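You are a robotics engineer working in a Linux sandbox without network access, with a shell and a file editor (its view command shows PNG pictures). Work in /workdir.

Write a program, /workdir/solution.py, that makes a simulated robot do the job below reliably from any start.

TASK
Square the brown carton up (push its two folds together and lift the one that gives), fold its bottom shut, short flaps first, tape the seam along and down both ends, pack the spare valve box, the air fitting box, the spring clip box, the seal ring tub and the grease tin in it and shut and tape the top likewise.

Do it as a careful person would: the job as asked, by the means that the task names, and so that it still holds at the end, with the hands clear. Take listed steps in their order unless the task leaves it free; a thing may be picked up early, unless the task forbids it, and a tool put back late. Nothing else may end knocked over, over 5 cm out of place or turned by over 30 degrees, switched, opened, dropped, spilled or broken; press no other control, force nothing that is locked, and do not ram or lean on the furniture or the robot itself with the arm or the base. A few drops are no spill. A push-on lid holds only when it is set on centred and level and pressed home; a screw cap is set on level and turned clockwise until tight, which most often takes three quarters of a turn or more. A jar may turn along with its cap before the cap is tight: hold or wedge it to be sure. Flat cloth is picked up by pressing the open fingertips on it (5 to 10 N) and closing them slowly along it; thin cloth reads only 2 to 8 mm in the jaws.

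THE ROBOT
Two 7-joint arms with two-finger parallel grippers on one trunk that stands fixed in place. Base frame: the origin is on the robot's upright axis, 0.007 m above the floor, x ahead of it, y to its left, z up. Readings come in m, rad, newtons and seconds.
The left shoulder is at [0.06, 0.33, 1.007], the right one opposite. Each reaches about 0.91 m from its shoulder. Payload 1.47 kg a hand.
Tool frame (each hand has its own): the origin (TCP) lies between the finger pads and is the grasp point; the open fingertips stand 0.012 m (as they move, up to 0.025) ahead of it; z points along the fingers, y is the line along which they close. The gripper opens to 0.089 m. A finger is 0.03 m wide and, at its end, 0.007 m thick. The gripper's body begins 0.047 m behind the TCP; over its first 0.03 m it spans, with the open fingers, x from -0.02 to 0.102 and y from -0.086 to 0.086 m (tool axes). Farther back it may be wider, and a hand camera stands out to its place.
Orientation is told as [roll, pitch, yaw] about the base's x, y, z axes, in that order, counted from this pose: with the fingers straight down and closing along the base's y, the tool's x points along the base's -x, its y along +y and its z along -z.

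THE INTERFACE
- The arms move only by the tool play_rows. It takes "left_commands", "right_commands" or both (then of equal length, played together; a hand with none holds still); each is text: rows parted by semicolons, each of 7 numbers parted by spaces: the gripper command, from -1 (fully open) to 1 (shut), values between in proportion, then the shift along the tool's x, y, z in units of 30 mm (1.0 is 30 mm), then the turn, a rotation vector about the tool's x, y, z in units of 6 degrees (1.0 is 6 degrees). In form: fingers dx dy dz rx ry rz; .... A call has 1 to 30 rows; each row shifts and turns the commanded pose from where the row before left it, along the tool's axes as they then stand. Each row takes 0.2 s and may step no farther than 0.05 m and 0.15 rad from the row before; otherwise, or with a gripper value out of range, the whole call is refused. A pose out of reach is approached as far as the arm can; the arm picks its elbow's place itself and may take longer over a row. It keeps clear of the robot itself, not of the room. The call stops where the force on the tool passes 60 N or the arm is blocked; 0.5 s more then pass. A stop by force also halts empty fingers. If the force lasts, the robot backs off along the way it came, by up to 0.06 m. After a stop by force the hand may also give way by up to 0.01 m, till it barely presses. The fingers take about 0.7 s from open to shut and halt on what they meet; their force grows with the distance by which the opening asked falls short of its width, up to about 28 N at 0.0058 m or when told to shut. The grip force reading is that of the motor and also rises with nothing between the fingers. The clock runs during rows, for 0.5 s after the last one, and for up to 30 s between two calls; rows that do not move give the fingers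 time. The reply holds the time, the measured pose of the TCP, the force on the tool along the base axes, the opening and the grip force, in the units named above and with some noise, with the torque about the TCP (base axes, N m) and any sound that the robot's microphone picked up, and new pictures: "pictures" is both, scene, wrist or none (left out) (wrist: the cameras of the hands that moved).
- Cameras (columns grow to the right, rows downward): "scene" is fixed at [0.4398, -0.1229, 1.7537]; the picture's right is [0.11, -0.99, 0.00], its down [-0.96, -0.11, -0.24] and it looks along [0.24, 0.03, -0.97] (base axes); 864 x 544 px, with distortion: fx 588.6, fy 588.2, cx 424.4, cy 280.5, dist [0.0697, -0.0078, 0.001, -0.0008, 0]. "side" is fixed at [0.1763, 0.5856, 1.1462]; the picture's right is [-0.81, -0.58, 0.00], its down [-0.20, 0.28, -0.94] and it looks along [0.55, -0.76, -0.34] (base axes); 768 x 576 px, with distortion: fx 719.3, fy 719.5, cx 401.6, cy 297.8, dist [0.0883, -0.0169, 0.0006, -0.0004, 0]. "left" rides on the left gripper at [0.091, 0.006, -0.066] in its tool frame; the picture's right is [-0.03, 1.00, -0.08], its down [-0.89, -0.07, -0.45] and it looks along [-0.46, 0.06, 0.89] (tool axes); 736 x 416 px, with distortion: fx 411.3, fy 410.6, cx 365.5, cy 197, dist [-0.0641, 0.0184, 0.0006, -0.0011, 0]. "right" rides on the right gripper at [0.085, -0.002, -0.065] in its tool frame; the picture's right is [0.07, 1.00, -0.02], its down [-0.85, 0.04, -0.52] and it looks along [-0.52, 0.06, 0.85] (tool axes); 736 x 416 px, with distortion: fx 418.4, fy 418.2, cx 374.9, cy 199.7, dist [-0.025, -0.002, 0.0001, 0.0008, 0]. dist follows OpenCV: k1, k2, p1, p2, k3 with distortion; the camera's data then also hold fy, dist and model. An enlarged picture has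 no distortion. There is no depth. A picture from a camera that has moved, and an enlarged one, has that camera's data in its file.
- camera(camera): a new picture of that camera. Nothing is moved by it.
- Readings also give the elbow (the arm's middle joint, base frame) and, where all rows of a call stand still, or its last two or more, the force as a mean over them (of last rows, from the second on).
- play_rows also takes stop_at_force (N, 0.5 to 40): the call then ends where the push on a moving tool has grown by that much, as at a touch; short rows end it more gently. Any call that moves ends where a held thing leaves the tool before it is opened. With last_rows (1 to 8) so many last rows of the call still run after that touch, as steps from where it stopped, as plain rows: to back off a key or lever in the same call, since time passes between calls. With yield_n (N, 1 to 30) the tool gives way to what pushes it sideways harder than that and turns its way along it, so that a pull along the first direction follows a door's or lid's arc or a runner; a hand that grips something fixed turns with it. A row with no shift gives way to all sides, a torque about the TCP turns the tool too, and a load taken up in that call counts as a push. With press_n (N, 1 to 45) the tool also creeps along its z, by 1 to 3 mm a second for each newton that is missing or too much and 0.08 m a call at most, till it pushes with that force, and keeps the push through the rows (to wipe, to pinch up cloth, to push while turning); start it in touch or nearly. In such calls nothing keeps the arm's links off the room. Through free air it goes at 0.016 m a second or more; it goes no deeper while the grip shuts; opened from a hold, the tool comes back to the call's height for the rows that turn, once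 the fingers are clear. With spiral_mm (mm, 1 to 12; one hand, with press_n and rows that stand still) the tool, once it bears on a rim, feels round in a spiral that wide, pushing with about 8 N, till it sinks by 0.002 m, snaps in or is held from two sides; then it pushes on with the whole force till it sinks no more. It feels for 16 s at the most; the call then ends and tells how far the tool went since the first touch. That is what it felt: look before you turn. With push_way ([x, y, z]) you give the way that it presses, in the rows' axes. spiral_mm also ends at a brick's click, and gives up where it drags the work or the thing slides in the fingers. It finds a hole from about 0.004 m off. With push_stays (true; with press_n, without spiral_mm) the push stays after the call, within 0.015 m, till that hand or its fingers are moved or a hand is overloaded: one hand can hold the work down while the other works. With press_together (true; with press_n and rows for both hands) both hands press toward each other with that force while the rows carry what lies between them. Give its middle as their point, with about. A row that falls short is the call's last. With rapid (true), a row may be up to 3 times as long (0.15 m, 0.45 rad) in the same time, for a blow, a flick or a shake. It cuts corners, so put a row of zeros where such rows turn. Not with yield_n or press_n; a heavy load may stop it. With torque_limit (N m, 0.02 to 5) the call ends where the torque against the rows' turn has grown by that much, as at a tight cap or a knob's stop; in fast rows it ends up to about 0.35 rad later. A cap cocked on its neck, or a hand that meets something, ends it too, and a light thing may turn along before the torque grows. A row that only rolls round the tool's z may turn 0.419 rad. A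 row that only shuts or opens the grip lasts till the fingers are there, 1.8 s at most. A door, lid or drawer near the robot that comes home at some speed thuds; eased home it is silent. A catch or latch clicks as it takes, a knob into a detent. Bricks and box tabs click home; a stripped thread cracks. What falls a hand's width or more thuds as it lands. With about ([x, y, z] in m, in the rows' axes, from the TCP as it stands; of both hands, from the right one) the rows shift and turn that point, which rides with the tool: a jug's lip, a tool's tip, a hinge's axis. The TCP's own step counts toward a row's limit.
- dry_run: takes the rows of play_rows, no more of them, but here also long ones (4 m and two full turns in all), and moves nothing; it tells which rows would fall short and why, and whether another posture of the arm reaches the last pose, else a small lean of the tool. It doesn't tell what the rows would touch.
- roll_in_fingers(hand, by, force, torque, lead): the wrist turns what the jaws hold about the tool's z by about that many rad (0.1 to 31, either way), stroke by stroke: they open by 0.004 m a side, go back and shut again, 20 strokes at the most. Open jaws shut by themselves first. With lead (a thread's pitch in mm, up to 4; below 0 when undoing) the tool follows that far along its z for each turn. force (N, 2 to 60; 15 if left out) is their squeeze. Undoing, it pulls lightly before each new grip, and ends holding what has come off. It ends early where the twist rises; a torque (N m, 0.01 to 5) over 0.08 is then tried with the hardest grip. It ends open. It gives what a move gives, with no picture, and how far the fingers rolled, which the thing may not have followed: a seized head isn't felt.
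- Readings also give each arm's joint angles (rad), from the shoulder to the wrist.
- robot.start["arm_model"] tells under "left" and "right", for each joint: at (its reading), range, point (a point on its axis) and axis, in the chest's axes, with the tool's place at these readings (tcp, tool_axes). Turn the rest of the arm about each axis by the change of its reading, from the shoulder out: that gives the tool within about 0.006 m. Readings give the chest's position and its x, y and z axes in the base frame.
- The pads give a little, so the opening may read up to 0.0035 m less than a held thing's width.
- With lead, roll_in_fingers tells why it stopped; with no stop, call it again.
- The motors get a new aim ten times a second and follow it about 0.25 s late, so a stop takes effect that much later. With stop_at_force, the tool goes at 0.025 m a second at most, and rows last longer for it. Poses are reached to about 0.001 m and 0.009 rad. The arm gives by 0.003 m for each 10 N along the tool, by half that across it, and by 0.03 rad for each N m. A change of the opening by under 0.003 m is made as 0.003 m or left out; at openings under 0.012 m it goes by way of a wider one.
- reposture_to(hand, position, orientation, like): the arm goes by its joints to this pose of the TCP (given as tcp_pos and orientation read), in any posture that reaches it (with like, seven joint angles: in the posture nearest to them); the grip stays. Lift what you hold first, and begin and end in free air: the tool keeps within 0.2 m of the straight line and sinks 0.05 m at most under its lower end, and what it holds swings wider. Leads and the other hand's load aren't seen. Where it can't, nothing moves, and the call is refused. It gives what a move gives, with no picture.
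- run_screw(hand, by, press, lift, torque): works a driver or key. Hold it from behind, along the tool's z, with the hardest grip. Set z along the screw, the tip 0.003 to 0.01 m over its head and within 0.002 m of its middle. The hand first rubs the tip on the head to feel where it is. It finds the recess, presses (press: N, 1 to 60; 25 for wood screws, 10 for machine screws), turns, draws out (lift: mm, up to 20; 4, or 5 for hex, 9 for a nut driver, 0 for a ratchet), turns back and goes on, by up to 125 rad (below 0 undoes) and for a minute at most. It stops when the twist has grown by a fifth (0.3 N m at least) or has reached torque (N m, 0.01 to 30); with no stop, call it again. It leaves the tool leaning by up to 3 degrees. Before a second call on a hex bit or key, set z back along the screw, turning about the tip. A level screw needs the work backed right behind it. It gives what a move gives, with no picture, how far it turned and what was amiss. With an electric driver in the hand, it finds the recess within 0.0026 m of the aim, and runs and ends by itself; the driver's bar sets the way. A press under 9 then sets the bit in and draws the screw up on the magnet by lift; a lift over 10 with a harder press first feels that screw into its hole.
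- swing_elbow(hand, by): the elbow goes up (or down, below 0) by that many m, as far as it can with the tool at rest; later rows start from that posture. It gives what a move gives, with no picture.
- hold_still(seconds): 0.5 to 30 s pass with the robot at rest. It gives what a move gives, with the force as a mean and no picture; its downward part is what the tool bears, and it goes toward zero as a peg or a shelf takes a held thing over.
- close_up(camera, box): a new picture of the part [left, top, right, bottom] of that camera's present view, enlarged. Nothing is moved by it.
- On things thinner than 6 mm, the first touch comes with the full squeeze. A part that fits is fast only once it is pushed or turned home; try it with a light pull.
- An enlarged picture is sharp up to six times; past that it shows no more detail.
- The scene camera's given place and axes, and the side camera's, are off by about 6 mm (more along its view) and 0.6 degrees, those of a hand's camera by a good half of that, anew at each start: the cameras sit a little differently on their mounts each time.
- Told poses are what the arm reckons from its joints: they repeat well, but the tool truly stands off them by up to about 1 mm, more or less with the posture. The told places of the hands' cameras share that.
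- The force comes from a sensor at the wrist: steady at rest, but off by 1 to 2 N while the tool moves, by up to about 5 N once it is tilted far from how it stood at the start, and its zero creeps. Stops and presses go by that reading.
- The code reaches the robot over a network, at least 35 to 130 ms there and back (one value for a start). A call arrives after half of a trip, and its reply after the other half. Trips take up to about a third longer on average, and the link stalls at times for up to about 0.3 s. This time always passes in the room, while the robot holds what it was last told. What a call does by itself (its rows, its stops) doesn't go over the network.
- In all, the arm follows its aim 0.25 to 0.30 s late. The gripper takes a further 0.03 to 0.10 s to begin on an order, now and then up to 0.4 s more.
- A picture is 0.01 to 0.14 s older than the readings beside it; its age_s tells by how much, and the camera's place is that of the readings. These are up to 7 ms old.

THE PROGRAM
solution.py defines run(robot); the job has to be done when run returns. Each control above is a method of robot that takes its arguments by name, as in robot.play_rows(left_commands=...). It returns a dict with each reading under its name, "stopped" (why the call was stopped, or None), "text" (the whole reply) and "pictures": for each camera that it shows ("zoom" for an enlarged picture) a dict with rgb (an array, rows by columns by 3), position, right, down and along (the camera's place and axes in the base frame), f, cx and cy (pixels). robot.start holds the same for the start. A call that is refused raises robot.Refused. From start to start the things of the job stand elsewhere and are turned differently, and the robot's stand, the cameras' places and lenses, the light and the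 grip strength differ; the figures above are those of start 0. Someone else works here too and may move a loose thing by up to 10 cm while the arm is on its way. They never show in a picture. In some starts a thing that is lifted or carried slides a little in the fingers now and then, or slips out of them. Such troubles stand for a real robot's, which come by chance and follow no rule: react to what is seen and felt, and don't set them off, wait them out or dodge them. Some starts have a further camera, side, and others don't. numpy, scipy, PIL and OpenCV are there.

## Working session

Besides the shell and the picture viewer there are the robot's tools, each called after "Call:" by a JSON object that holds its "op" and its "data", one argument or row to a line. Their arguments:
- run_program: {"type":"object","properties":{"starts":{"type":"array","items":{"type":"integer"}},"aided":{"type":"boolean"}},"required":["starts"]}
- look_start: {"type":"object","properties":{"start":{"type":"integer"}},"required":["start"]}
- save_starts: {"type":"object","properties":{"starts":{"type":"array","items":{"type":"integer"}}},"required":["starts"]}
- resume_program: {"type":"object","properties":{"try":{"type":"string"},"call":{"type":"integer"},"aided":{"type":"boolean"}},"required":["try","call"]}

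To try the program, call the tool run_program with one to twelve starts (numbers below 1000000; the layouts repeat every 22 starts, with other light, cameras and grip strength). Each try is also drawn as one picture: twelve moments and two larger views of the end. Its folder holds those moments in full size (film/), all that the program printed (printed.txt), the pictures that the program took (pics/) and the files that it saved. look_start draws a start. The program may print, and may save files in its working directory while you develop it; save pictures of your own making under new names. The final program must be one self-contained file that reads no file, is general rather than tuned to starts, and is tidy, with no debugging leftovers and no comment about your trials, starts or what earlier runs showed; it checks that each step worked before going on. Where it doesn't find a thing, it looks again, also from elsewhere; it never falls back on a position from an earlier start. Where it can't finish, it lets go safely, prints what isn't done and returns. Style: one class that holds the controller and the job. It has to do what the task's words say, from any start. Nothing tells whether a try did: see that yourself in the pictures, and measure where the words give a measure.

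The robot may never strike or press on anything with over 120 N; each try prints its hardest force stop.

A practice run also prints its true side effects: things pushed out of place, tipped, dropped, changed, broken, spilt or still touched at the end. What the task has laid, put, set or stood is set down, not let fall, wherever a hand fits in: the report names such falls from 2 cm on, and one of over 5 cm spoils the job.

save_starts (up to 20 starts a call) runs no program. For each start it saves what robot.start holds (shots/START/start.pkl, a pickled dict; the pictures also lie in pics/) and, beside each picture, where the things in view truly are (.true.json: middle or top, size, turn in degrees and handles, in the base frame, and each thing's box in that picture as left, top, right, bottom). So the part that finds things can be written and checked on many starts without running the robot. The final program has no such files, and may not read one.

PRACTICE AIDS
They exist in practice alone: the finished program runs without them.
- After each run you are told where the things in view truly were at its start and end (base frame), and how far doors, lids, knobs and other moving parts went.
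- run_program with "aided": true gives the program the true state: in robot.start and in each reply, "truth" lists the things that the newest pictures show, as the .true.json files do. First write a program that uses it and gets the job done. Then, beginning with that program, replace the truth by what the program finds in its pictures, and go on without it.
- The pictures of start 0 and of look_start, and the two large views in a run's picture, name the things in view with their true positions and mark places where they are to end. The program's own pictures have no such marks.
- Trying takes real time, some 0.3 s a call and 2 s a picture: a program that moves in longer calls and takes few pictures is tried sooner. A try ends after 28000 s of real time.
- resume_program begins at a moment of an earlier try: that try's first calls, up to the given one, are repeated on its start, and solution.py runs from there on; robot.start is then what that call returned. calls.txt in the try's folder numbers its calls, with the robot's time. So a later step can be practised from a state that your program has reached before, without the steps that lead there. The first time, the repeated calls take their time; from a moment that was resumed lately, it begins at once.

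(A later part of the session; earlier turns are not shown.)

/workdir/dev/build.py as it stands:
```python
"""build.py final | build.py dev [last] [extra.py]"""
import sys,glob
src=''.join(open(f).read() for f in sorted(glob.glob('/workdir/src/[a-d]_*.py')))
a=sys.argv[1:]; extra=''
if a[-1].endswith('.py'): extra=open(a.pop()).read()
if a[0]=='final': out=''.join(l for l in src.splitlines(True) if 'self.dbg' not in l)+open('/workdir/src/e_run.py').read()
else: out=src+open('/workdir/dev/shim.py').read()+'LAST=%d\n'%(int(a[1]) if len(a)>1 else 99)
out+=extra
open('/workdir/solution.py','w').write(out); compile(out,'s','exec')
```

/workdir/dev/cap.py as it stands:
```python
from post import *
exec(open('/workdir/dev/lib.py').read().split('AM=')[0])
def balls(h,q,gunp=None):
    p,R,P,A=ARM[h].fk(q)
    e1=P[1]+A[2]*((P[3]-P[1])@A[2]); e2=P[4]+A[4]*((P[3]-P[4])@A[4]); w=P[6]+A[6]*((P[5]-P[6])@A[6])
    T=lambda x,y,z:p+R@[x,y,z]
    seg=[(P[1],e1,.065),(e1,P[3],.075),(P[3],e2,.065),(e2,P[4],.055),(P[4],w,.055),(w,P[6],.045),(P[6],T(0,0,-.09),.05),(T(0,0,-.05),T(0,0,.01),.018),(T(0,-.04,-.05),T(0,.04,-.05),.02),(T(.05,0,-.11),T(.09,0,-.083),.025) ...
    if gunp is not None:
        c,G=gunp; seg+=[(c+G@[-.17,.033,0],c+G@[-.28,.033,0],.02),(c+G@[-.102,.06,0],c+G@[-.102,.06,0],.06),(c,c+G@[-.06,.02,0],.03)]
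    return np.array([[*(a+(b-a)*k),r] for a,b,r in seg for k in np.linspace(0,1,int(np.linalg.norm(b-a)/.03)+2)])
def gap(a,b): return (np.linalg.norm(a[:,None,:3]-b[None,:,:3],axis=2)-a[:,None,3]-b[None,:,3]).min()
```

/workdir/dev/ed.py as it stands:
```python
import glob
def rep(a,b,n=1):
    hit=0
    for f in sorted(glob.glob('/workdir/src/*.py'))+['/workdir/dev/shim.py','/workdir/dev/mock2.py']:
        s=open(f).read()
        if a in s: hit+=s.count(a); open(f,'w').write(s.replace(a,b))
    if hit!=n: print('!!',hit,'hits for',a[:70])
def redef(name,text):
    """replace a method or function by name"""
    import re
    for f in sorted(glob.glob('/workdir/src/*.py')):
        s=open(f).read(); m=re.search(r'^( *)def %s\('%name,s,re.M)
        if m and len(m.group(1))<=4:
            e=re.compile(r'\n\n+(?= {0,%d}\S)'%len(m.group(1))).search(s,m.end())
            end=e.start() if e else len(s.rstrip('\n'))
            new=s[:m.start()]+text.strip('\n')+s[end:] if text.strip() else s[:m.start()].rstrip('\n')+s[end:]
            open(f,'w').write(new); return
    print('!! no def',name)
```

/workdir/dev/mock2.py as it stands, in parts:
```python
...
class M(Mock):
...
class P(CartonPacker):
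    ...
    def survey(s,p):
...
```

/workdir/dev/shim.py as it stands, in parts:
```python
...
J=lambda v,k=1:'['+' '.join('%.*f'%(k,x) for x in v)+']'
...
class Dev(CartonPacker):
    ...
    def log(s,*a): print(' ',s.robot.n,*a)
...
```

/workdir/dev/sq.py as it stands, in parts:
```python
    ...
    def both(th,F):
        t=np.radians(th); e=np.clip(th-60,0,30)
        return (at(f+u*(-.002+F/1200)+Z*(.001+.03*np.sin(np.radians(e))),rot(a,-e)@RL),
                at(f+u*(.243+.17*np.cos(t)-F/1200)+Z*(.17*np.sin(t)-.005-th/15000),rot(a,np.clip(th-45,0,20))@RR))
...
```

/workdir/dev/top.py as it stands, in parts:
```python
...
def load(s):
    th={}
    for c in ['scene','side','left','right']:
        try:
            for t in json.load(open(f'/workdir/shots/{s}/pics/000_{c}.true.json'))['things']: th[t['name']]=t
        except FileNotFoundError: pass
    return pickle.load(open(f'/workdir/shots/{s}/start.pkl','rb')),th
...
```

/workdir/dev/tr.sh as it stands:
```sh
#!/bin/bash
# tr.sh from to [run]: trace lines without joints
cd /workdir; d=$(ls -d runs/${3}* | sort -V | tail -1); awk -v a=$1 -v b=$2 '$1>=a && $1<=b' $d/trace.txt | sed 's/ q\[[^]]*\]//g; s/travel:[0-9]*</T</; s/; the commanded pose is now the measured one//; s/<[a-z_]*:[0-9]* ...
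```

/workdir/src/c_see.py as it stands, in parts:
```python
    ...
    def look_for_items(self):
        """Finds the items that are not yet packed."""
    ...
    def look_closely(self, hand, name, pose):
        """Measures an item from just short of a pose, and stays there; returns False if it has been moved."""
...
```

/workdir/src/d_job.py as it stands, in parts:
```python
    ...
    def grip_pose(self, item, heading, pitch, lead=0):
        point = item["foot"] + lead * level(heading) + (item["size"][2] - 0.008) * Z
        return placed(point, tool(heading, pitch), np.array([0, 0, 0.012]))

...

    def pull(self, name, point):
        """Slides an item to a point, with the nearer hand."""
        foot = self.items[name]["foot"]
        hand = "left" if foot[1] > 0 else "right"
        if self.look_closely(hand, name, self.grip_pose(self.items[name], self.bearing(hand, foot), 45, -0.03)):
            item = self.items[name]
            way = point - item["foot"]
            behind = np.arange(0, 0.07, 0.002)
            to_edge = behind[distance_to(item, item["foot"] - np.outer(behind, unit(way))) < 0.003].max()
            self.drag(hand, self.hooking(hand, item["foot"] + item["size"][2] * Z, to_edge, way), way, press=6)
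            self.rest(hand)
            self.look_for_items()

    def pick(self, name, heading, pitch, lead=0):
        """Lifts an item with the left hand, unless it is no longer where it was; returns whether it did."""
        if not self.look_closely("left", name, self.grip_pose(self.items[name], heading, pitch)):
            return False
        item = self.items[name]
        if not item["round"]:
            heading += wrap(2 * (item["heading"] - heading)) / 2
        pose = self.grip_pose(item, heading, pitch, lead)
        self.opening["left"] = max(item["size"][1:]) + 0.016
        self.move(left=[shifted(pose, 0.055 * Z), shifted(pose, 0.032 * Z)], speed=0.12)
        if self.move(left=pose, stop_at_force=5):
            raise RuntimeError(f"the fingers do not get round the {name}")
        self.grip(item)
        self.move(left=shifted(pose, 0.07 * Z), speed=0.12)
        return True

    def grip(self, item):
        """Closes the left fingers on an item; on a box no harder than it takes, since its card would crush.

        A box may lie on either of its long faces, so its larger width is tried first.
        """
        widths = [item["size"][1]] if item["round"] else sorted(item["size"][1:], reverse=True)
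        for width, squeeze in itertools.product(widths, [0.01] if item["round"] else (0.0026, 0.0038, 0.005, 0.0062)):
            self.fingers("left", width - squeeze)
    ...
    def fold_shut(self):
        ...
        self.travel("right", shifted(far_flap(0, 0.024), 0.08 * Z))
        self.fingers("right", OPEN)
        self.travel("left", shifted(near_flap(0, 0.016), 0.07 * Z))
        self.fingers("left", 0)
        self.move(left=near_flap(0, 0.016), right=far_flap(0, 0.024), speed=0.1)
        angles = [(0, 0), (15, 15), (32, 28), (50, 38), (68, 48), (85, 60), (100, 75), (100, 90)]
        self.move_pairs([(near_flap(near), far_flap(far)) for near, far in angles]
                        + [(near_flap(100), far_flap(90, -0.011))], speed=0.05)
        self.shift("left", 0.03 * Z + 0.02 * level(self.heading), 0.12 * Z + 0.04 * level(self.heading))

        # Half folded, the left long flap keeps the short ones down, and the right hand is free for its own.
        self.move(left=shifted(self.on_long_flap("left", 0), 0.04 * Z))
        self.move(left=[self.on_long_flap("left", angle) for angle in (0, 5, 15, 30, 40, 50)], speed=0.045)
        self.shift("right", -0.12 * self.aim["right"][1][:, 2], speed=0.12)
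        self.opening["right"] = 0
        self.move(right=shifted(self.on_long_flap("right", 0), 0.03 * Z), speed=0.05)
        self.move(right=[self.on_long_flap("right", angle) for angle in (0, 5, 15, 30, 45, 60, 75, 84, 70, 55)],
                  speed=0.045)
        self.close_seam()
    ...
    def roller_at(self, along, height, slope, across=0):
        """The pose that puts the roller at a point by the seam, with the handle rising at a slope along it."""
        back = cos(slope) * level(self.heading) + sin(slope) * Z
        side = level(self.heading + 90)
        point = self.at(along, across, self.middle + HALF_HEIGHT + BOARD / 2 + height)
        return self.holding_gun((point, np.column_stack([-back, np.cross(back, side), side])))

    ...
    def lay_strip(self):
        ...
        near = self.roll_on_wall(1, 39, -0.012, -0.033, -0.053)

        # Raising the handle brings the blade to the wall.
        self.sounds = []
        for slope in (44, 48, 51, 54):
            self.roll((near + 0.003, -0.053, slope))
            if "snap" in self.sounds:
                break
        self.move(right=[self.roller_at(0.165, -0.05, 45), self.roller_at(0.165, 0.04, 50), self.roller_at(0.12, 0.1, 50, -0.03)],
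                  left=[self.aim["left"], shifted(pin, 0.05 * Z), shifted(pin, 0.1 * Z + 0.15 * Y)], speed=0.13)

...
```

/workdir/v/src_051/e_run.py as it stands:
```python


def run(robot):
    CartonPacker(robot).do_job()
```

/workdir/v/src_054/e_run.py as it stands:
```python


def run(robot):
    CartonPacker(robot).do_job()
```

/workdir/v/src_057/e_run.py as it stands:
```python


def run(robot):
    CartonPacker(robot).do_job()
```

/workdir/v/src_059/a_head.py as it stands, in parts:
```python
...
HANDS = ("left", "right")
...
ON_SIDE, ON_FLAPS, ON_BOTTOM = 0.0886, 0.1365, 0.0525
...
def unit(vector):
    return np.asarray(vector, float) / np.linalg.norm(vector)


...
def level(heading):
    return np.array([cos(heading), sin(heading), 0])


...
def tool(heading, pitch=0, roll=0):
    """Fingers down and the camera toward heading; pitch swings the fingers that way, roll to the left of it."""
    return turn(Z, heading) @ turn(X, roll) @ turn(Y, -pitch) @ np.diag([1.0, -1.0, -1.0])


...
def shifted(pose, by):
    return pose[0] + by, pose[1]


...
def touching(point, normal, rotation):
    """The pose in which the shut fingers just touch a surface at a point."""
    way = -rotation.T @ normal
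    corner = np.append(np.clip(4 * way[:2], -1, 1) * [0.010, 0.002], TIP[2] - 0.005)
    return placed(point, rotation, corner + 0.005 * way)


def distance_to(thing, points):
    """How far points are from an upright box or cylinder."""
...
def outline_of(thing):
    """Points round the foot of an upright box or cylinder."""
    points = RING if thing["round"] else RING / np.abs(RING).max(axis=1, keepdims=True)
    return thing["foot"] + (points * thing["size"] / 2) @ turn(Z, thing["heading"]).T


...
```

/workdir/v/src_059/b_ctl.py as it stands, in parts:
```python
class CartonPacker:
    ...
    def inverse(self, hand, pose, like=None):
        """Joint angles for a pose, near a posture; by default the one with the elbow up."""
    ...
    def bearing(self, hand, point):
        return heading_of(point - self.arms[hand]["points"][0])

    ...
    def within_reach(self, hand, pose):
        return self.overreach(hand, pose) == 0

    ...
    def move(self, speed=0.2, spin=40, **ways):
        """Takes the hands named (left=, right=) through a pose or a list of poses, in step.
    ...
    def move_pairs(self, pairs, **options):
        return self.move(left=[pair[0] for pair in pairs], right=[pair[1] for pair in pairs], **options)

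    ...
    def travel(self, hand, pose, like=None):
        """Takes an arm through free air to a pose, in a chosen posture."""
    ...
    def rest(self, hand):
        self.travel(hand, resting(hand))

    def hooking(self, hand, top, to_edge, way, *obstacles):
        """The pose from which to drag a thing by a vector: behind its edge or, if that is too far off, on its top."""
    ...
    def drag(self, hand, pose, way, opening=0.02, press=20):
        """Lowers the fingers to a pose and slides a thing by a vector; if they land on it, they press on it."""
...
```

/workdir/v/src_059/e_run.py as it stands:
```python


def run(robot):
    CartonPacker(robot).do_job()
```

```bash
cd /workdir && cat > dev/t33.py <<'E'
import sys; sys.argv=['x','0']; exec(open('/workdir/dev/mock2.py').read())
for N,n in ((0,'spare valve box'),(3,'spring clip box'),(9,'spare valve box')):
    m=M(N); TH=load(N)[1]; s=P(m); s.survey(None); it=s.items[n]; print(N,it['foot'],it['size'],it['heading'])
    for hand in HANDS:
        sh=s.arms[hand]['points'][0]; b=s.bearing(hand,it['foot'])
        out=[]
        for pitch in (35,45,52,58,64,70):
            R=[r for r in np.arange(.7,.95,.001) if s.within_reach(hand,touching(sh*[1,1,0]+r*level(b)+(s.table+it['size'][2]-.007)*Z,Z,tool(b,pitch)))]
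            def ik(r):
                try: s.inverse(hand,touching(sh*[1,1,0]+r*level(b)+(s.table+it['size'][2]-.007)*Z,Z,tool(b,pitch))); return True
                except RuntimeError: return False
            out.append((pitch,round(max(R),3),round(max(r for r in np.arange(max(R)-.02,max(R)+.02,.002) if ik(r)),3)))
        d=np.linalg.norm((outline_of(it)-sh)[:,:2],axis=1)
        print(hand,out,'centre %.3f corners'%np.linalg.norm((it['foot']-sh)[:2]),d[6::12].round(3))
E
python3 dev/t33.py | sed 's/np.float64//g'
```

```text
0 [0.867 0.066 0.753] (0.096, 0.047, 0.039) 9.0
left [(35, (0.837), (0.853)), (45, (0.862), (0.878)), (52, (0.873), (0.889)), (58, (0.878), (0.894)), (64, (0.879), (0.895)), (70, (0.875), (0.893))] centre 0.849 corners [0.882 0.796 0.818 0.903]
right [(35, (0.837), (0.853)), (45, (0.862), (0.878)), (52, (0.873), (0.889)), (58, (0.878), (0.894)), (64, (0.879), (0.895)), (70, (0.875), (0.893))] centre 0.899 corners [0.952 0.861 0.846 0.939]
3 [0.85  0.013 0.765] (0.077, 0.043, 0.029) -87.0
left [(35, (0.837), (0.853)), (45, (0.862), (0.878)), (52, (0.873), (0.889)), (58, (0.879), (0.895)), (64, (0.879), (0.897)), (70, (0.876), (0.894))] centre 0.851 corners [0.887 0.856 0.816 0.849]
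right [(35, (0.837), (0.853)), (45, (0.862), (0.878)), (52, (0.873), (0.889)), (58, (0.879), (0.895)), (64, (0.879), (0.897)), (70, (0.876), (0.894))] centre 0.861 corners [0.869 0.895 0.856 0.828]
9 [ 0.889 -0.028  0.766] (0.088, 0.043, 0.035) 75.0
left [(35, (0.838), (0.854)), (45, (0.863), (0.879)), (52, (0.874), (0.89)), (58, (0.88), (0.896)), (64, (0.881), (0.899)), (70, (0.878), (0.896))] centre 0.903 corners [0.876 0.889 0.931 0.919]
right [(35, (0.838), (0.854)), (45, (0.863), (0.879)), (52, (0.874), (0.892)), (58, (0.88), (0.896)), (64, (0.881), (0.899)), (70, (0.878), (0.896))] centre 0.882 corners [0.891 0.84  0.876 0.925]
```

```bash
cd /workdir && dev/tr.sh 396 466 060_start155 | grep " l p" | sed 's/<[a-z_:0-9<]* / /; s/ o[0-9./]*//g' | awk 'NR%3==0 || /leant/' | cut -c1-200; cat dev/cap.py
```

```text
398 737 put_in:1675 l p[662 -49 1043] F[0.5 -0.1 -1.1] 
406 753 fingers:491 l p[507 10 1010] F[0.9 -0.1 -1.1] 
409 761 fold_shut:1327 l p[525 -0 1036] F[0.7 -0.4 -1.3] 
416 783 close_seam:1351 l p[598 -10 899] F[1.1 -0.1 2.3] r p[669 -100 901] F[-4.5 -0.9 9.2] 
419 787 hold_seam:1360 l p[600 -10 896] F[-4.2 2.5 20.3] 
423 796 T l p[600 -10 896] F[-4.0 2.4 20.4] r p[520 -470 1270] F[-0.9 -0.1 -0.7] 
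428 803 grip_handle:1425 l p[600 -10 896] F[-3.6 2.0 20.1] r p[780 -583 800] F[-1.5 0.0 -0.8] 
432 809 take_gun:1403 l p[600 -10 896] F[-4.0 2.0 20.6] r p[599 -500 1039] F[-0.5 -0.1 -4.1] 
436 816 lay_strip:1560 l p[600 -10 896] F[-3.4 1.6 20.0] r p[797 -123 1013] F[-2.1 0.9 -4.9] 
439 819 roll:1552 l p[600 -10 896] F[-3.8 2.0 20.3] r p[763 -106 1014] F[2.4 -1.8 -5.0] heard: rip
442 824 roll:1552 l p[600 -10 896] F[-3.4 1.7 20.0] r p[728 -86 1076] F[2.3 -2.2 1.3] heard: rip
445 830 lay_strip:1572 l p[664 155 943] F[1.2 0.5 -1.0] 
452 844 roll:1552 l p[665 -6 901] F[-6.7 3.2 23.7] r p[417 90 1033] F[-1.8 -1.0 -5.5] 
455 847 roll:1552 l p[667 -6 901] F[-2.7 1.5 22.7] r p[426 85 1007] F[-5.8 1.8 -4.9] heard: rip
458 850 roll:1552 l p[667 -7 901] F[-0.7 0.4 22.2] r p[428 84 986] F[-6.6 2.9 -4.8] heard: rip
461 853 roll:1552 l p[667 -7 901] F[-1.1 0.8 22.7] r p[439 78 976] F[-5.2 1.4 -5.2] 
463 857 lay_strip:1585 l p[665 146 992] F[0.8 0.1 -1.4] r p[448 38 1140] F[-1.6 0.0 -5.3] the left forearm leantn something, up to 10 N
from post import *
exec(open('/workdir/dev/lib.py').read().split('AM=')[0])
def balls(h,q,gunp=None):
    p,R,P,A=ARM[h].fk(q)
    e1=P[1]+A[2]*((P[3]-P[1])@A[2]); e2=P[4]+A[4]*((P[3]-P[4])@A[4]); w=P[6]+A[6]*((P[5]-P[6])@A[6])
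    T=lambda x,y,z:p+R@[x,y,z]
    seg=[(P[1],e1,.065),(e1,P[3],.075),(P[3],e2,.065),(e2,P[4],.055),(P[4],w,.055),(w,P[6],.045),(P[6],T(0,0,-.09),.05),(T(0,0,-.05),T(0,0,.01),.018),(T(0,-.04,-.05),T(0,.04,-.05),.02),(T(.05,0,-.11),T(.09,0,-.083),.025)]
    if gunp is not None:
        c,G=gunp; seg+=[(c+G@[-.17,.033,0],c+G@[-.28,.033,0],.02),(c+G@[-.102,.06,0],c+G@[-.102,.06,0],.06),(c,c+G@[-.06,.02,0],.03)]
    return np.array([[*(a+(b-a)*k),r] for a,b,r in seg for k in np.linspace(0,1,int(np.linalg.norm(b-a)/.03)+2)])
def gap(a,b): return (np.linalg.norm(a[:,None,:3]-b[None,:,:3],axis=2)-a[:,None,3]-b[None,:,3]).min()
```

```bash
cd /workdir && cat > dev/t34.py <<'E'
import sys,re,glob; sys.path.insert(0,'/workdir/dev')
from cap import *
for d in sorted(glob.glob('/workdir/runs/%s*'%sys.argv[1])):
    q={}; out=[]
    for l in open(d+'/trace.txt'):
        old=dict(q)
        for h,v in re.findall(r' ([lr]) p\[[^q]*q\[([^\]]*)\]',l): q['left' if h=='l' else 'right']=np.array(v.split(),float)
        if len(old)==2 and ('roll' in l or 'lay_strip' in l):
            out.append((round(float(gap(balls('left',q['left']),balls('right',q['right']))),3),l.split()[0],l.split()[2][:34],q['left'],q['right']))
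    print(d[-3:],*min(out,key=lambda o:o[0])[:4],'last',*[o[0] for o in out[-3:]],out[-1][3])
E
python3 dev/t34.py 060_start15[2-689] | cut -c1-200;python3 dev/t34.py 060_start16 | cut -c1-200
```

```text
152 -0.013 200 roll:1552<roll_on_seam:1542<lay_st [ 0.4  0.3  0.3  1.8 -0.2  0.7  1.9] last 0.119 0.098 0.199 [0.  0.4 0.2 1.6 0.5 1.1 1.6]
153 0.019 191 roll:1552<roll_on_seam:1542<lay_st [ 0.4  0.3  0.3  1.8 -0.2  0.7  1.9] last 0.1 0.114 0.2 [0.  0.4 0.2 1.6 0.5 1.1 1.6]
154 0.038 432 roll:1552<roll_on_seam:1542<lay_st [ 0.5  0.4  0.1  1.9 -0.2  0.5  1.9] last 0.116 0.112 0.156 [0.1 0.4 0.2 1.6 0.5 1.1 1.6]
155 0.017 444 roll:1552<roll_on_seam:1542<lay_st [-1.8 -0.6  2.3  1.8  0.7  0.7  1.1] last 0.094 0.075 0.122 [-2.5 -0.6  2.3  1.4  1.   1.5  1.3]
156 0.041 243 roll:1552<roll_on_seam:1542<lay_st [ 0.5  0.3  0.2  1.8 -0.2  0.7  1.9] last 0.12 0.119 0.177 [0.1 0.4 0.2 1.6 0.5 1.1 1.6]
158 0.012 431 roll:1552<roll_on_seam:1542<lay_st [ 0.4  0.4  0.3  1.9 -0.3  0.5  1.9] last 0.127 0.122 0.191 [-0.   0.4  0.3  1.6  0.4  1.1  1.6]
159 -0.008 198 roll:1552<roll_on_seam:1542<lay_st [ 0.3  0.4  0.3  1.6 -0.2  0.7  1.7] last 0.115 0.116 0.188 [-0.   0.7  0.2  1.2  0.4  1.2  1.6]
160 0.032 278 roll:1552<roll_on_seam:1542<lay_st [ 0.6  0.3  0.   1.8 -0.1  0.7  1.8] last 0.126 0.095 0.188 [0.1 0.4 0.2 1.6 0.5 1.1 1.6]
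161 0.039 442 roll:1552<roll_on_seam:1542<lay_st [ 0.4  0.4  0.2  1.9 -0.3  0.5  1.9] last 0.156 0.154 0.187 [0.  0.4 0.3 1.5 0.4 1.1 1.6]
162 0.012 523 roll:1552<roll_on_seam:1542<lay_st [ 0.4  0.4  0.3  1.9 -0.3  0.5  1.9] last 0.129 0.115 0.166 [-0.   0.4  0.3  1.6  0.5  1.1  1.6]
163 0.049 473 roll:1552<roll_on_seam:1542<lay_st [ 0.2  0.4  0.5  1.9 -0.4  0.5  1.9] last 0.106 0.097 0.194 [-0.3  0.5  0.6  1.5  0.3  1.1  1.7]
```

```bash
cd /workdir && for r in "404 420 060_start155" "444 466 060_start155"; do dev/tr.sh $r | grep " l p" | sed 's/<[a-z_:0-9<]* / /; s/ o[0-9./]* / /g; s/ r p.*//' | awk '{k=$0; sub(/.*q/,"",k); if(k!=p) print; p=k}'; done; echo; grep -h "fold_shut\|close_seam" runs/060_start163/trace.txt | grep " l p" | tail -12 | sed 's/<[a-z_:0-9<]* / /; s/ o[0-9./]* / /g; s/ r p.*//'; for d in runs/04[89]* runs/05[0-2]* runs/060*; do grep "hold_seam" $d/trace.txt | grep -q " l p[^q]*q\[[-0-9.]* -" && echo -n "$d "; done
```

```text
405 751 T l p[507 10 1010] F[0.9 0.0 -1.0] 
406 753 fingers:491 l p[507 10 1010] F[0.9 -0.1 -1.1] 
407 754 fold_shut:1323 l p[507 11 940] F[0.6 -0.3 -1.1]
408 759 fold_shut:1325 l p[577 -30 887] F[1.2 0.8 1.1]
409 761 fold_shut:1327 l p[525 -0 1036] F[0.7 -0.4 -1.3] 
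410 764 fold_shut:1330 l p[641 66 1010] F[0.8 0.2 -0.6] 
411 767 fold_shut:1331 l p[611 10 954] F[3.0 -1.2 5.4] 
416 783 close_seam:1351 l p[598 -10 899] F[1.1 -0.1 2.3]
417 784 close_seam:1353 l p[598 -10 897] F[-2.0 1.8 9.3]
418 786 close_seam:1354 l p[598 -10 897] F[-2.0 1.9 9.4]
419 787 hold_seam:1360 l p[600 -10 896] F[-4.2 2.5 20.3] 
420 792 T l p[600 -10 896] F[-4.4 2.4 20.5]
444 827 roll:1552 l p[600 -10 896] F[-2.9 1.5 19.8]
445 830 lay_strip:1572 l p[664 155 943] F[1.2 0.5 -1.0] 
450 841 lay_strip:1574 l p[665 -5 918] F[1.4 0.2 -1.0] 
451 842 lay_strip:1575 l p[665 -6 901] F[-10.1 5.0 24.6] 
452 844 roll:1552 l p[665 -6 901] F[-6.7 3.2 23.7]
453 845 roll_on_wall:1524 l p[665 -6 901] F[-6.7 3.1 23.8]
454 846 roll:1552 l p[666 -6 901] F[-6.9 3.3 24.0]
455 847 roll:1552 l p[667 -6 901] F[-2.7 1.5 22.7]
456 848 roll:1552 l p[667 -7 901] F[-1.6 1.1 22.6]
457 848 roll:1552 l p[667 -7 901] F[-1.3 0.8 22.4]
458 850 roll:1552 l p[667 -7 901] F[-0.7 0.4 22.2]
459 850 roll:1552 l p[667 -7 901] F[-0.5 0.6 22.1]
460 852 roll:1552 l p[667 -7 901] F[-0.4 0.5 22.1]
461 853 roll:1552 l p[667 -7 901] F[-1.1 0.8 22.7]
462 854 roll:1552 l p[667 -7 901] F[-0.7 0.6 22.4]
463 857 lay_strip:1585 l p[665 146 992] F[0.8 0.1 -1.4]

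436 799 fold_shut:1323 l p[487 2 938] F[-0.2 -1.2 0.7] q[-1.1 -0.3 1.6 2.5 -0.6 -0.4 0.8]
437 804 fold_shut:1325 l p[556 -41 885] F[-1.1 -0.5 3.5] q[-1.8 -0.6 2.2 2.2 -0.6 -0.5 0.9]
438 806 fold_shut:1327 l p[504 -9 1034] F[-0.5 -1.2 0.5] q[0.1 -0.1 0.5 2.4 -0.4 -0.0 0.5] 
439 809 fold_shut:1330 l p[621 55 1008] F[-0.3 -1.0 0.6] q[-0.0 0.3 0.5 1.7 -0.2 0.8 1.6] 
440 813 fold_shut:1331 l p[590 1 952] F[-1.2 0.1 6.6] q[0.1 0.3 0.5 1.8 -0.3 0.7 1.8] 
441 814 fold_shut:1332 l p[590 0 951] F[-0.9 -0.7 6.3] q[0.1 0.3 0.5 1.8 -0.3 0.7 1.8]
442 816 fold_shut:1334 l p[589 0 951] F[-1.1 -0.6 6.3] q[0.1 0.3 0.5 1.8 -0.3 0.7 1.8]
443 822 fold_shut:1335 l p[589 0 951] F[-0.9 -1.1 6.0] q[0.1 0.3 0.5 1.8 -0.3 0.7 1.8]
445 828 close_seam:1351 l p[578 -20 896] F[1.0 -1.5 4.4] q[0.2 0.4 0.5 1.9 -0.4 0.6 1.9]
446 829 close_seam:1353 l p[578 -20 894] F[-2.2 0.2 9.4] q[0.2 0.4 0.4 1.9 -0.4 0.5 1.9]
447 831 close_seam:1354 l p[578 -20 894] F[-2.7 0.7 10.2] q[0.2 0.4 0.4 1.9 -0.4 0.5 1.9]
448 832 hold_seam:1360 l p[579 -20 893] F[-5.6 3.2 20.0] q[0.2 0.4 0.5 1.9 -0.4 0.5 1.9] 
runs/060_start155 
```

```bash
cd /workdir && python3 - <<'E'
import sys; sys.path.insert(0,'dev')
from ed import *
rep('''0.12 * Z + 0.04 * level(self.heading))
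''','''0.12 * Z + 0.04 * level(self.heading))
        self.travel("left", shifted(self.aim["left"], 0.02 * Z))  # brings the elbow back up
''')
rep('''        self.move(right=[self.roller_at(0.165, -0.05, 45), self.roller_at(0.165, 0.04, 50), self.roller_at(0.12, 0.1, 50, -0.03)],
                  left=[self.aim["left"], shifted(pin, 0.05 * Z), shifted(pin, 0.1 * Z + 0.15 * Y)], speed=0.13)''',
'''        self.move(right=self.roller_at(0.165, -0.05, 45), speed=0.13)
        self.move(left=[shifted(pin, 0.05 * Z), shifted(pin, 0.1 * Z + 0.15 * Y)])
        self.move(right=[self.roller_at(0.165, 0.04, 50), self.roller_at(0.12, 0.1, 50, -0.03)], speed=0.13)''')
redef('pull','''
    def pull(self, name, point):
        """Slides an item to a point with the nearer hand or, if that gets no hold on it, nearer with both."""
        foot = self.items[name]["foot"]
        hand = "left" if foot[1] > 0 else "right"
        if self.look_closely(hand, name, self.grip_pose(self.items[name], self.bearing(hand, foot), 45, -0.03)):
            item = self.items[name]
            way = point - item["foot"]
            behind = np.arange(0, 0.07, 0.002)
            to_edge = behind[distance_to(item, item["foot"] - np.outer(behind, unit(way))) < 0.003].max()
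            self.drag(hand, self.hooking(hand, item["foot"] + item["size"][2] * Z, to_edge, way), way, press=7)
            self.rest(hand)
            self.look_for_items()
            if np.linalg.norm(self.items[name]["foot"] - item["foot"]) < 0.015 and self.middle == ON_SIDE:
                self.draw_in(self.items[name])

    def draw_in(self, item):
        """Slides an item nearer between the fingertips of both hands, which need not get behind it for that."""
        def hands(x, gap, back=0, lift=0):
            outline = outline_of(item)
            ys = outline[np.abs(outline[:, 0] - x) < 0.006, 1]
            return [touching(np.array([x - back, y + side * gap, self.table + 0.027 + lift]), side * Y, tool(-28 * side, 58))
                    for side, y in ((1, ys.max()), (-1, ys.min()))]

        x = min(item["foot"][0] - np.arange(0, 0.022, 0.003),
                key=lambda x: max(0.006, *map(self.overreach, HANDS, hands(x, -0.004))))
        for hand, pose in zip(HANDS, hands(x, 0.04, 0.03, 0.1)):
            self.travel(hand, pose)
            self.opening[hand] = 0
        self.move_pairs([hands(x, 0.025, 0, 0.05)], speed=0.07)
        if not self.move_pairs([hands(x, 0.025, 0, 0.012)], stop_at_force=4):
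            self.move_pairs([hands(x, 0.02), hands(x, -0.005), hands(x, -0.005, 0.06), hands(x, 0.025, 0.06)], speed=0.04)
        self.move_pairs([hands(x, 0.04, 0.06, 0.1)])
        for hand in HANDS:
            self.rest(hand)
''')
E
cat > dev/g4.py <<'E'


def nodrag(s,hand,pose,way,opening=.02,press=20):
    if press!=7: return _drag(s,hand,pose,way,opening,press)
    s.nd=getattr(s,'nd',0)+1
    if s.nd>1: return _drag(s,hand,pose,way,opening,press)
_drag=Dev.drag; Dev.drag=nodrag
_di=Dev.draw_in
def di(s,item):
    s.log('DRAW',J(item['foot']*1e3),round(item['heading'])); _di(s,item)
Dev.draw_in=di
E
python3 dev/build.py dev 1 dev/g4.py
```

```text
(no output)
```

Call:
{"op": "run_program", "data": {
  "starts": [154,157,163,156],
  "aided": true
}}

```text
start 154: the program ran to its end; ended at 170 s after 100 calls; force stops 0; side effects: none; picture: runs/061_start154/film.png
truly, at the start (base frame, m): brown carton middle [0.663, -0.14, 0.755], turned -93.0 degrees; spare valve box middle [0.867, 0.066, 0.772], turned 9.0 degrees; brown carton inside top [0.618, -0.138, 0.841], turned -93.0 degrees; air fitting box middle [0.684, 0.23, 0.77], turned -161.0 degrees; spring clip box middle [0.73, 0.094, 0.768], turned 33.0 degrees; seal ring tub middle [0.617, 0.053, 0.773], turned -44.0 degrees; grease tin middle [0.535, 0.214, 0.769], turned -116.0 degrees; brown carton back bottom flap middle [0.56, -0.305, 0.764], turned to 0.0 degrees (shut 90.0, open 0.0); brown carton front bottom flap middle [0.569, -0.135, 0.755], turned to 0.0 degrees (shut 90.0, open 0.0); brown carton left bottom flap middle [0.575, -0.1, 0.761], turned to 0.0 degrees (shut 90.0, open 0.0); brown carton right bottom flap middle [0.562, -0.34, 0.758], turned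 to -0.0 degrees (shut 90.0, open 0.0); brown carton back wall middle [0.654, -0.31, 0.764], turned to 178.0 degrees (shut 90.0, open 0.0); brown carton left wall middle [0.664, -0.105, 0.761], turned to 2.0 degrees (shut 90.0, open 0.0); brown carton back top flap middle [0.747, -0.315, 0.764], turned to 0.0 degrees (shut 90.0, open 0.0); brown carton front top flap middle [0.756, -0.145, 0.755], turned to 0.0 degrees (shut 90.0, open 0.0); brown carton left top flap middle [0.754, -0.11, 0.761], turned to 0.0 degrees (shut 90.0, open 0.0)
truly, at the end (base frame, m): brown carton middle [0.663, -0.14, 0.755], turned -93.0 degrees; spare valve box middle [0.712, 0.14, 0.772], turned -12.0 degrees; brown carton inside top [0.618, -0.138, 0.841], turned -93.0 degrees; air fitting box middle [0.684, 0.23, 0.77], turned -161.0 degrees; spring clip box middle [0.79, 0.364, 0.768], turned 3.0 degrees; seal ring tub middle [0.792, 0.273, 0.773], turned -21.0 degrees; grease tin middle [0.535, 0.214, 0.769], turned -116.0 degrees
truly, parts that move: brown carton back bottom flap turns from 90 (shut) to 0 (open) degrees: 0 at the start, 0 to 0 on the way, 0 at the end; brown carton front bottom flap turns from 90 (shut) to 0 (open) degrees: 0 at the start, 0 to 0 on the way, 0 at the end; brown carton left bottom flap turns from 90 (shut) to 0 (open) degrees: 0 at the start, 0 to 0 on the way, 0 at the end; brown carton right bottom flap turns from 90 (shut) to 0 (open) degrees: -0 at the start, -0 to -0 on the way, -0 at the end; brown carton back wall turns from 90 (shut) to 0 (open) degrees: 178 at the start, 178 to 178 on the way, 178 at the end; brown carton left wall turns from 90 (shut) to 0 (open) degrees: 2 at the start, 2 to 2 on the way, 2 at the end; brown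 carton back top flap turns from 90 (shut) to 0 (open) degrees: 0 at the start, 0 to 0 on the way, 0 at the end; brown carton front top flap turns from 90 (shut) to 0 (open) degrees: 0 at the start, 0 to 0 on the way, 0 at the end

start 157: the program ran to its end; ended at 272 s after 160 calls; force stops 0; side effects: none; picture: runs/061_start157/film.png
truly, at the start (base frame, m): brown carton middle [0.604, -0.178, 0.767], turned -80.0 degrees; spare valve box middle [0.744, 0.094, 0.784], turned 97.0 degrees; brown carton inside top [0.56, -0.186, 0.854], turned -80.0 degrees; air fitting box middle [0.654, 0.263, 0.782], turned 143.0 degrees; spring clip box middle [0.85, 0.013, 0.78], turned -87.0 degrees; seal ring tub middle [0.711, -0.014, 0.786], turned -29.0 degrees; grease tin middle [0.6, 0.112, 0.781], turned 72.0 degrees; brown carton left bottom flap middle [0.509, -0.16, 0.774], turned to 0.0 degrees (shut 90.0, open 0.0); brown carton front bottom flap middle [0.511, -0.195, 0.767], turned to 0.0 degrees (shut 90.0, open 0.0); brown carton back bottom flap middle [0.542, -0.362, 0.777], turned to 0.0 degrees (shut 90.0, open 0.0); brown carton left wall middle [0.597, -0.144, 0.774], turned to 2.0 degrees (shut 90.0, open 0.0); brown carton right bottom flap middle [0.552, -0.396, 0.77], turned to -0.0 degrees (shut 90.0, open 0.0); brown carton back wall middle [0.634, -0.346, 0.777], turned to 178.0 degrees (shut 90.0, open 0.0); brown carton right wall middle [0.64, -0.38, 0.77], turned to 2.0 degrees (shut 90.0, open 0.0); brown carton left top flap middle [0.686, -0.128, 0.774], turned to 0.0 degrees (shut 90.0, open 0.0); brown carton front top flap middle [0.696, -0.162, 0.767], turned to 0.0 degrees (shut 90.0, open 0.0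)
truly, at the end (base frame, m): brown carton middle [0.604, -0.178, 0.767], turned -80.0 degrees; spare valve box middle [0.713, 0.172, 0.784], turned 165.0 degrees; brown carton inside top [0.56, -0.186, 0.854], turned -80.0 degrees; air fitting box middle [0.654, 0.263, 0.782], turned 143.0 degrees; spring clip box middle [0.79, 0.365, 0.78], turned -177.0 degrees; seal ring tub middle [0.775, 0.276, 0.786], turned -6.0 degrees; grease tin middle [0.671, 0.366, 0.781], turned 98.0 degrees
truly, parts that move: brown carton left bottom flap turns from 90 (shut) to 0 (open) degrees: 0 at the start, 0 to 0 on the way, 0 at the end; brown carton front bottom flap turns from 90 (shut) to 0 (open) degrees: 0 at the start, 0 to 0 on the way, 0 at the end; brown carton back bottom flap turns from 90 (shut) to 0 (open) degrees: 0 at the start, 0 to 0 on the way, 0 at the end; brown carton left wall turns from 90 (shut) to 0 (open) degrees: 2 at the start, 2 to 2 on the way, 2 at the end; brown carton right bottom flap turns from 90 (shut) to 0 (open) degrees: -0 at the start, -0 to -0 on the way, -0 at the end; brown carton back wall turns from 90 (shut) to 0 (open) degrees: 178 at the start, 178 to 178 on the way, 178 at the end; brown carton right wall turns from 90 (shut) to 0 (open) degrees: 2 at the start, 2 to 2 on the way, 2 at the end; brown carton left top flap turns from 90 (shut) to 0 (open) degrees: 0 at the start, 0 to 0 on the way, 0 at the end

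start 163: the program ran to its end; ended at 213 s after 127 calls; force stops 0; side effects: none; picture: runs/061_start163/film.png
truly, at the start (base frame, m): brown carton middle [0.674, -0.221, 0.768], turned -98.0 degrees; spare valve box middle [0.889, -0.028, 0.783], turned 75.0 degrees; brown carton inside top [0.63, -0.215, 0.854], turned -98.0 degrees; air fitting box middle [0.573, -0.027, 0.782], turned 158.0 degrees; spring clip box middle [0.624, 0.13, 0.78], turned 127.0 degrees; seal ring tub middle [0.728, 0.167, 0.787], turned 5.0 degrees; grease tin middle [0.842, 0.061, 0.781], turned 71.0 degrees; brown carton back bottom flap middle [0.558, -0.376, 0.777], turned to 0.0 degrees (shut 90.0, open 0.0); brown carton back wall middle [0.651, -0.389, 0.777], turned to 178.0 degrees (shut 90.0, open 0.0); brown carton right bottom flap middle [0.557, -0.412, 0.771], turned to -0.0 degrees (shut 90.0, open 0.0); brown carton front bottom flap middle [0.581, -0.208, 0.768], turned to 0.0 degrees (shut 90.0, open 0.0); brown carton left bottom flap middle [0.59, -0.174, 0.774], turned to 0.0 degrees (shut 90.0, open 0.0); brown carton left wall middle [0.679, -0.186, 0.774], turned to 2.0 degrees (shut 90.0, open 0.0); brown carton back top flap middle [0.744, -0.402, 0.777], turned to 0.0 degrees (shut 90.0, open 0.0); brown carton front top flap middle [0.767, -0.234, 0.768], turned to 0.0 degrees (shut 90.0, open 0.0); brown carton left top flap middle [0.768, -0.198, 0.774], turned to 0.0 degrees (shut 90.0, open 0.0)
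truly, at the end (base frame, m): brown carton middle [0.674, -0.221, 0.768], turned -98.0 degrees; spare valve box middle [0.61, 0.304, 0.783], turned -123.0 degrees; brown carton inside top [0.63, -0.215, 0.854], turned -98.0 degrees; air fitting box middle [0.793, 0.287, 0.782], turned 177.0 degrees; spring clip box middle [0.701, 0.289, 0.78], turned 176.0 degrees; seal ring tub middle [0.728, 0.167, 0.787], turned 5.0 degrees; grease tin middle [0.657, 0.216, 0.781], turned 80.0 degrees
truly, parts that move: brown carton back bottom flap turns from 90 (shut) to 0 (open) degrees: 0 at the start, 0 to 0 on the way, 0 at the end; brown carton back wall turns from 90 (shut) to 0 (open) degrees: 178 at the start, 178 to 178 on the way, 178 at the end; brown carton right bottom flap turns from 90 (shut) to 0 (open) degrees: -0 at the start, -0 to -0 on the way, -0 at the end; brown carton front bottom flap turns from 90 (shut) to 0 (open) degrees: 0 at the start, 0 to 0 on the way, 0 at the end; brown carton left bottom flap turns from 90 (shut) to 0 (open) degrees: 0 at the start, 0 to 0 on the way, 0 at the end; brown carton left wall turns from 90 (shut) to 0 (open) degrees: 2 at the start, 2 to 2 on the way, 2 at the end; brown carton back top flap turns from 90 (shut) to 0 (open) degrees: 0 at the start, 0 to 0 on the way, 0 at the end; brown carton front top flap turns from 90 (shut) to 0 (open) degrees: 0 at the start, 0 to 0 on the way, 0 at the end

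start 156: the program ran to its end; ended at 198 s after 117 calls; force stops 0; side effects: none; picture: runs/061_start156/film.png
truly, at the start (base frame, m): brown carton middle [0.66, -0.237, 0.765], turned -94.0 degrees; spare valve box middle [0.551, 0.01, 0.783], turned -131.0 degrees; brown carton inside top [0.615, -0.234, 0.852], turned -94.0 degrees; air fitting box middle [0.663, -0.015, 0.781], turned -88.0 degrees; spring clip box middle [0.615, 0.2, 0.779], turned 6.0 degrees; seal ring tub middle [0.836, -0.066, 0.783], turned -170.0 degrees; grease tin middle [0.792, 0.031, 0.78], turned 94.0 degrees; brown carton left bottom flap middle [0.573, -0.196, 0.772], turned to 0.0 degrees (shut 90.0, open 0.0); brown carton front bottom flap middle [0.566, -0.23, 0.765], turned to -0.0 degrees (shut 90.0, open 0.0); brown carton back bottom flap middle [0.555, -0.4, 0.775], turned to 0.0 degrees (shut 90.0, open 0.0); brown carton left wall middle [0.662, -0.202, 0.772], turned to 2.0 degrees (shut 90.0, open 0.0); brown carton right bottom flap middle [0.556, -0.435, 0.768], turned to -0.0 degrees (shut 90.0, open 0.0); brown carton back wall middle [0.648, -0.406, 0.775], turned to 178.0 degrees (shut 90.0, open 0.0)
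truly, at the end (base frame, m): brown carton middle [0.657, -0.246, 0.765], turned -95.0 degrees; spare valve box middle [0.73, 0.275, 0.783], turned 176.0 degrees; brown carton inside top [0.613, -0.242, 0.852], turned -95.0 degrees; air fitting box middle [0.775, 0.186, 0.781], turned -12.0 degrees; spring clip box middle [0.615, 0.2, 0.779], turned 6.0 degrees; seal ring tub middle [0.821, 0.337, 0.783], turned -126.0 degrees; grease tin middle [0.655, 0.349, 0.78], turned 118.0 degrees
truly, parts that move: brown carton left bottom flap turns from 90 (shut) to 0 (open) degrees: 0 at the start, 0 to 0 on the way, 0 at the end; brown carton front bottom flap turns from 90 (shut) to 0 (open) degrees: -0 at the start, -0 to -0 on the way, 0 at the end; brown carton back bottom flap turns from 90 (shut) to 0 (open) degrees: 0 at the start, 0 to 0 on the way, 0 at the end; brown carton left wall turns from 90 (shut) to 0 (open) degrees: 2 at the start, 2 to 2 on the way, 2 at the end; brown carton right bottom flap turns from 90 (shut) to 0 (open) degrees: -0 at the start, -0 to -0 on the way, -0 at the end; brown carton back wall turns from 90 (shut) to 0 (open) degrees: 178 at the start, 178 to 178 on the way, 178 at the end; brown carton right wall turns from 90 (shut) to 0 (open) degrees: 2 at the start, 2 to 2 on the way, 2 at the end; brown carton right top flap turns from 90 (shut) to 0 (open) degrees: -0 at the start, -0 to -0 on the way, -0 at the end
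```

```bash
cd /workdir && for d in runs/061*; do echo "== $d"; sed -n '/STEP 1/,$p' $d/log.txt | cut -c1-120 | tr '\n' ';'; echo; grep "draw_in" $d/trace.txt | sed -n '4,5p' | sed 's/<[a-z_:0-9<]* / /; s/ o[0-9./]* q\[[^]]*\]//g'; grep -A8 "draw_in" $d/trace.txt | grep "pick:" | sed -n 2p | sed 's/<[a-z_:0-9<>]* / /; s/ o[0-9./]* q\[[^]]*\]//g'; grep -c "travel:[0-9]*<drag" $d/trace.txt; grep "draw_in.*\(leant\|reach\|stopped\|itself\)" $d/trace.txt | sed 's/.*\] //'; done
```

```text
== runs/061_start154
STEP 1 make_room call 44 t 65;  73 item err spring clip box [4.5 3.7];  77 item err spring clip box [4.3 3.4];  77 DRAW [869.5 65.1 753.6] 188;  87 item err spring clip box [4.4 3.1];! 94 what the left hand held has slipped out park:1097<put_aside:1013<<genexpr>:988;  100 item err spring clip box [4.9 3.9];
81 135 draw_in:1046 l p[849 130 795] F[0.0 0.2 -0.3] r p[848 0 795] F[-0.2 -1.0 -0.5] 
82 139 draw_in:1047 l p[789 130 782] F[0.2 0.1 -0.1] r p[789 0 783] F[-0.3 -1.1 -0.5] 
89 153 look_closely:785 left
0
== runs/061_start156
STEP 1 make_room call 44 t 68;  94 DRAW [832.5 -65.1 762.9] 161;
98 164 draw_in:1046 l p[814 4 804] F[1.5 1.5 1.2] r p[815 -135 804] F[-1.5 0.3 -0.6] 
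99 168 draw_in:1047 l p[754 4 792] F[1.3 1.4 1.3] r p[755 -134 792] F[-1.5 0.6 -0.2] 
106 180 look_closely:785 left
0
== runs/061_start157
STEP 1 make_room call 46 t 68;  92 DRAW [849.9 13.1 765.1] 93;  113 DRAW [850.1 13.1 765.1] 273;
96 153 draw_in:1046 l p[831 93 805] F[-0.5 1.8 -0.3] r p[832 -67 806] F[0.1 0.1 -0.1]  TOUCH
97 155 draw_in:1048 l p[772 107 894] F[-0.5 1.6 -0.5] r p[772 -81 894] F[0.2 0.3 -0.2] 
3
== runs/061_start163
STEP 1 make_room call 46 t 66;  92 DRAW [889.7 -29.1 765.8] 255;
96 151 draw_in:1046 l p[872 58 806] F[0.0 -0.9 0.2] r p[872 -117 807] F[0.1 0.5 0.2] 
97 156 draw_in:1047 l p[812 58 794] F[-0.2 -0.4 -0.1] r p[812 -117 795] F[-0.1 0.7 0.1] 
1
```

```bash
cd /workdir && python3 - <<'E'
import pickle,glob
for d,n,a,b in (('061_start163','spare valve box',90,104),('061_start157','spring clip box',110,126),('061_start154','spare valve box',76,88),('061_start156','seal ring tub',93,105)):
    for f in sorted(glob.glob('runs/%s/p0*.pkl'%d)):
        if a<=int(f[-8:-4])<=b:
            D=pickle.load(open(f,'rb')); print(d[-3:],f[-8:-4],[(t['centre'],t['yaw']) for t in D['truth'] or [] if t['name']==n],end=' | ')
    print()
E
dev/tr.sh 93 96 061_start157 | cut -c1-260
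```

```text
163 0090 [([0.889, -0.028, 0.783], 75.0)] | 163 0092 [([0.889, -0.028, 0.783], 75.0)] | 163 0102 [([0.829, -0.03, 0.783], 77.0)] | 
157 0113 [([0.85, 0.013, 0.78], -87.0)] | 157 0123 [([0.804, 0.014, 0.78], -91.0)] | 157 0125 [([0.804, 0.014, 0.78], -91.0)] | 
154 0077 [([0.867, 0.066, 0.772], 9.0)] | 154 0087 [([0.808, 0.067, 0.772], 4.0)] | 
156 0094 [([0.836, -0.066, 0.783], -170.0)] | 156 0104 [([0.776, -0.065, 0.783], -171.0)] | 
93 145 T l p[802 108 894] F[-0.8 2.1 -0.7] o88.7/0 
94 149 T r p[802 -81 893] F[0.0 0.0 0.0] o88.7/0 
95 150 draw_in:1045 l p[832 92 844] F[0.0 2.0 -0.4] o0.0/22 r p[832 -67 845] F[0.3 0.0 0.2] o0.0/23 
96 153 draw_in:1046 l p[831 93 805] F[-0.5 1.8 -0.3] o0.0/23 r p[832 -67 806] F[0.1 0.1 -0.1] o0.0/22  TOUCH
```

```bash
cd /workdir && python3 - <<'E'
import sys; sys.path.insert(0,'dev')
from ed import *
rep('''        if not self.move_pairs([hands(x, 0.025, 0, 0.012)], stop_at_force=4):
''','''        self.move_pairs([hands(x, 0.025, 0, 0.005)], stop_at_force=4)
        if max(self.pose(hand)[0][2] for hand in HANDS) < hands(x, 0, 0, 0.016)[0][0][2]:
''')
E
python3 dev/build.py dev; cp -r src v/src_061
```

```text
(no output)
```

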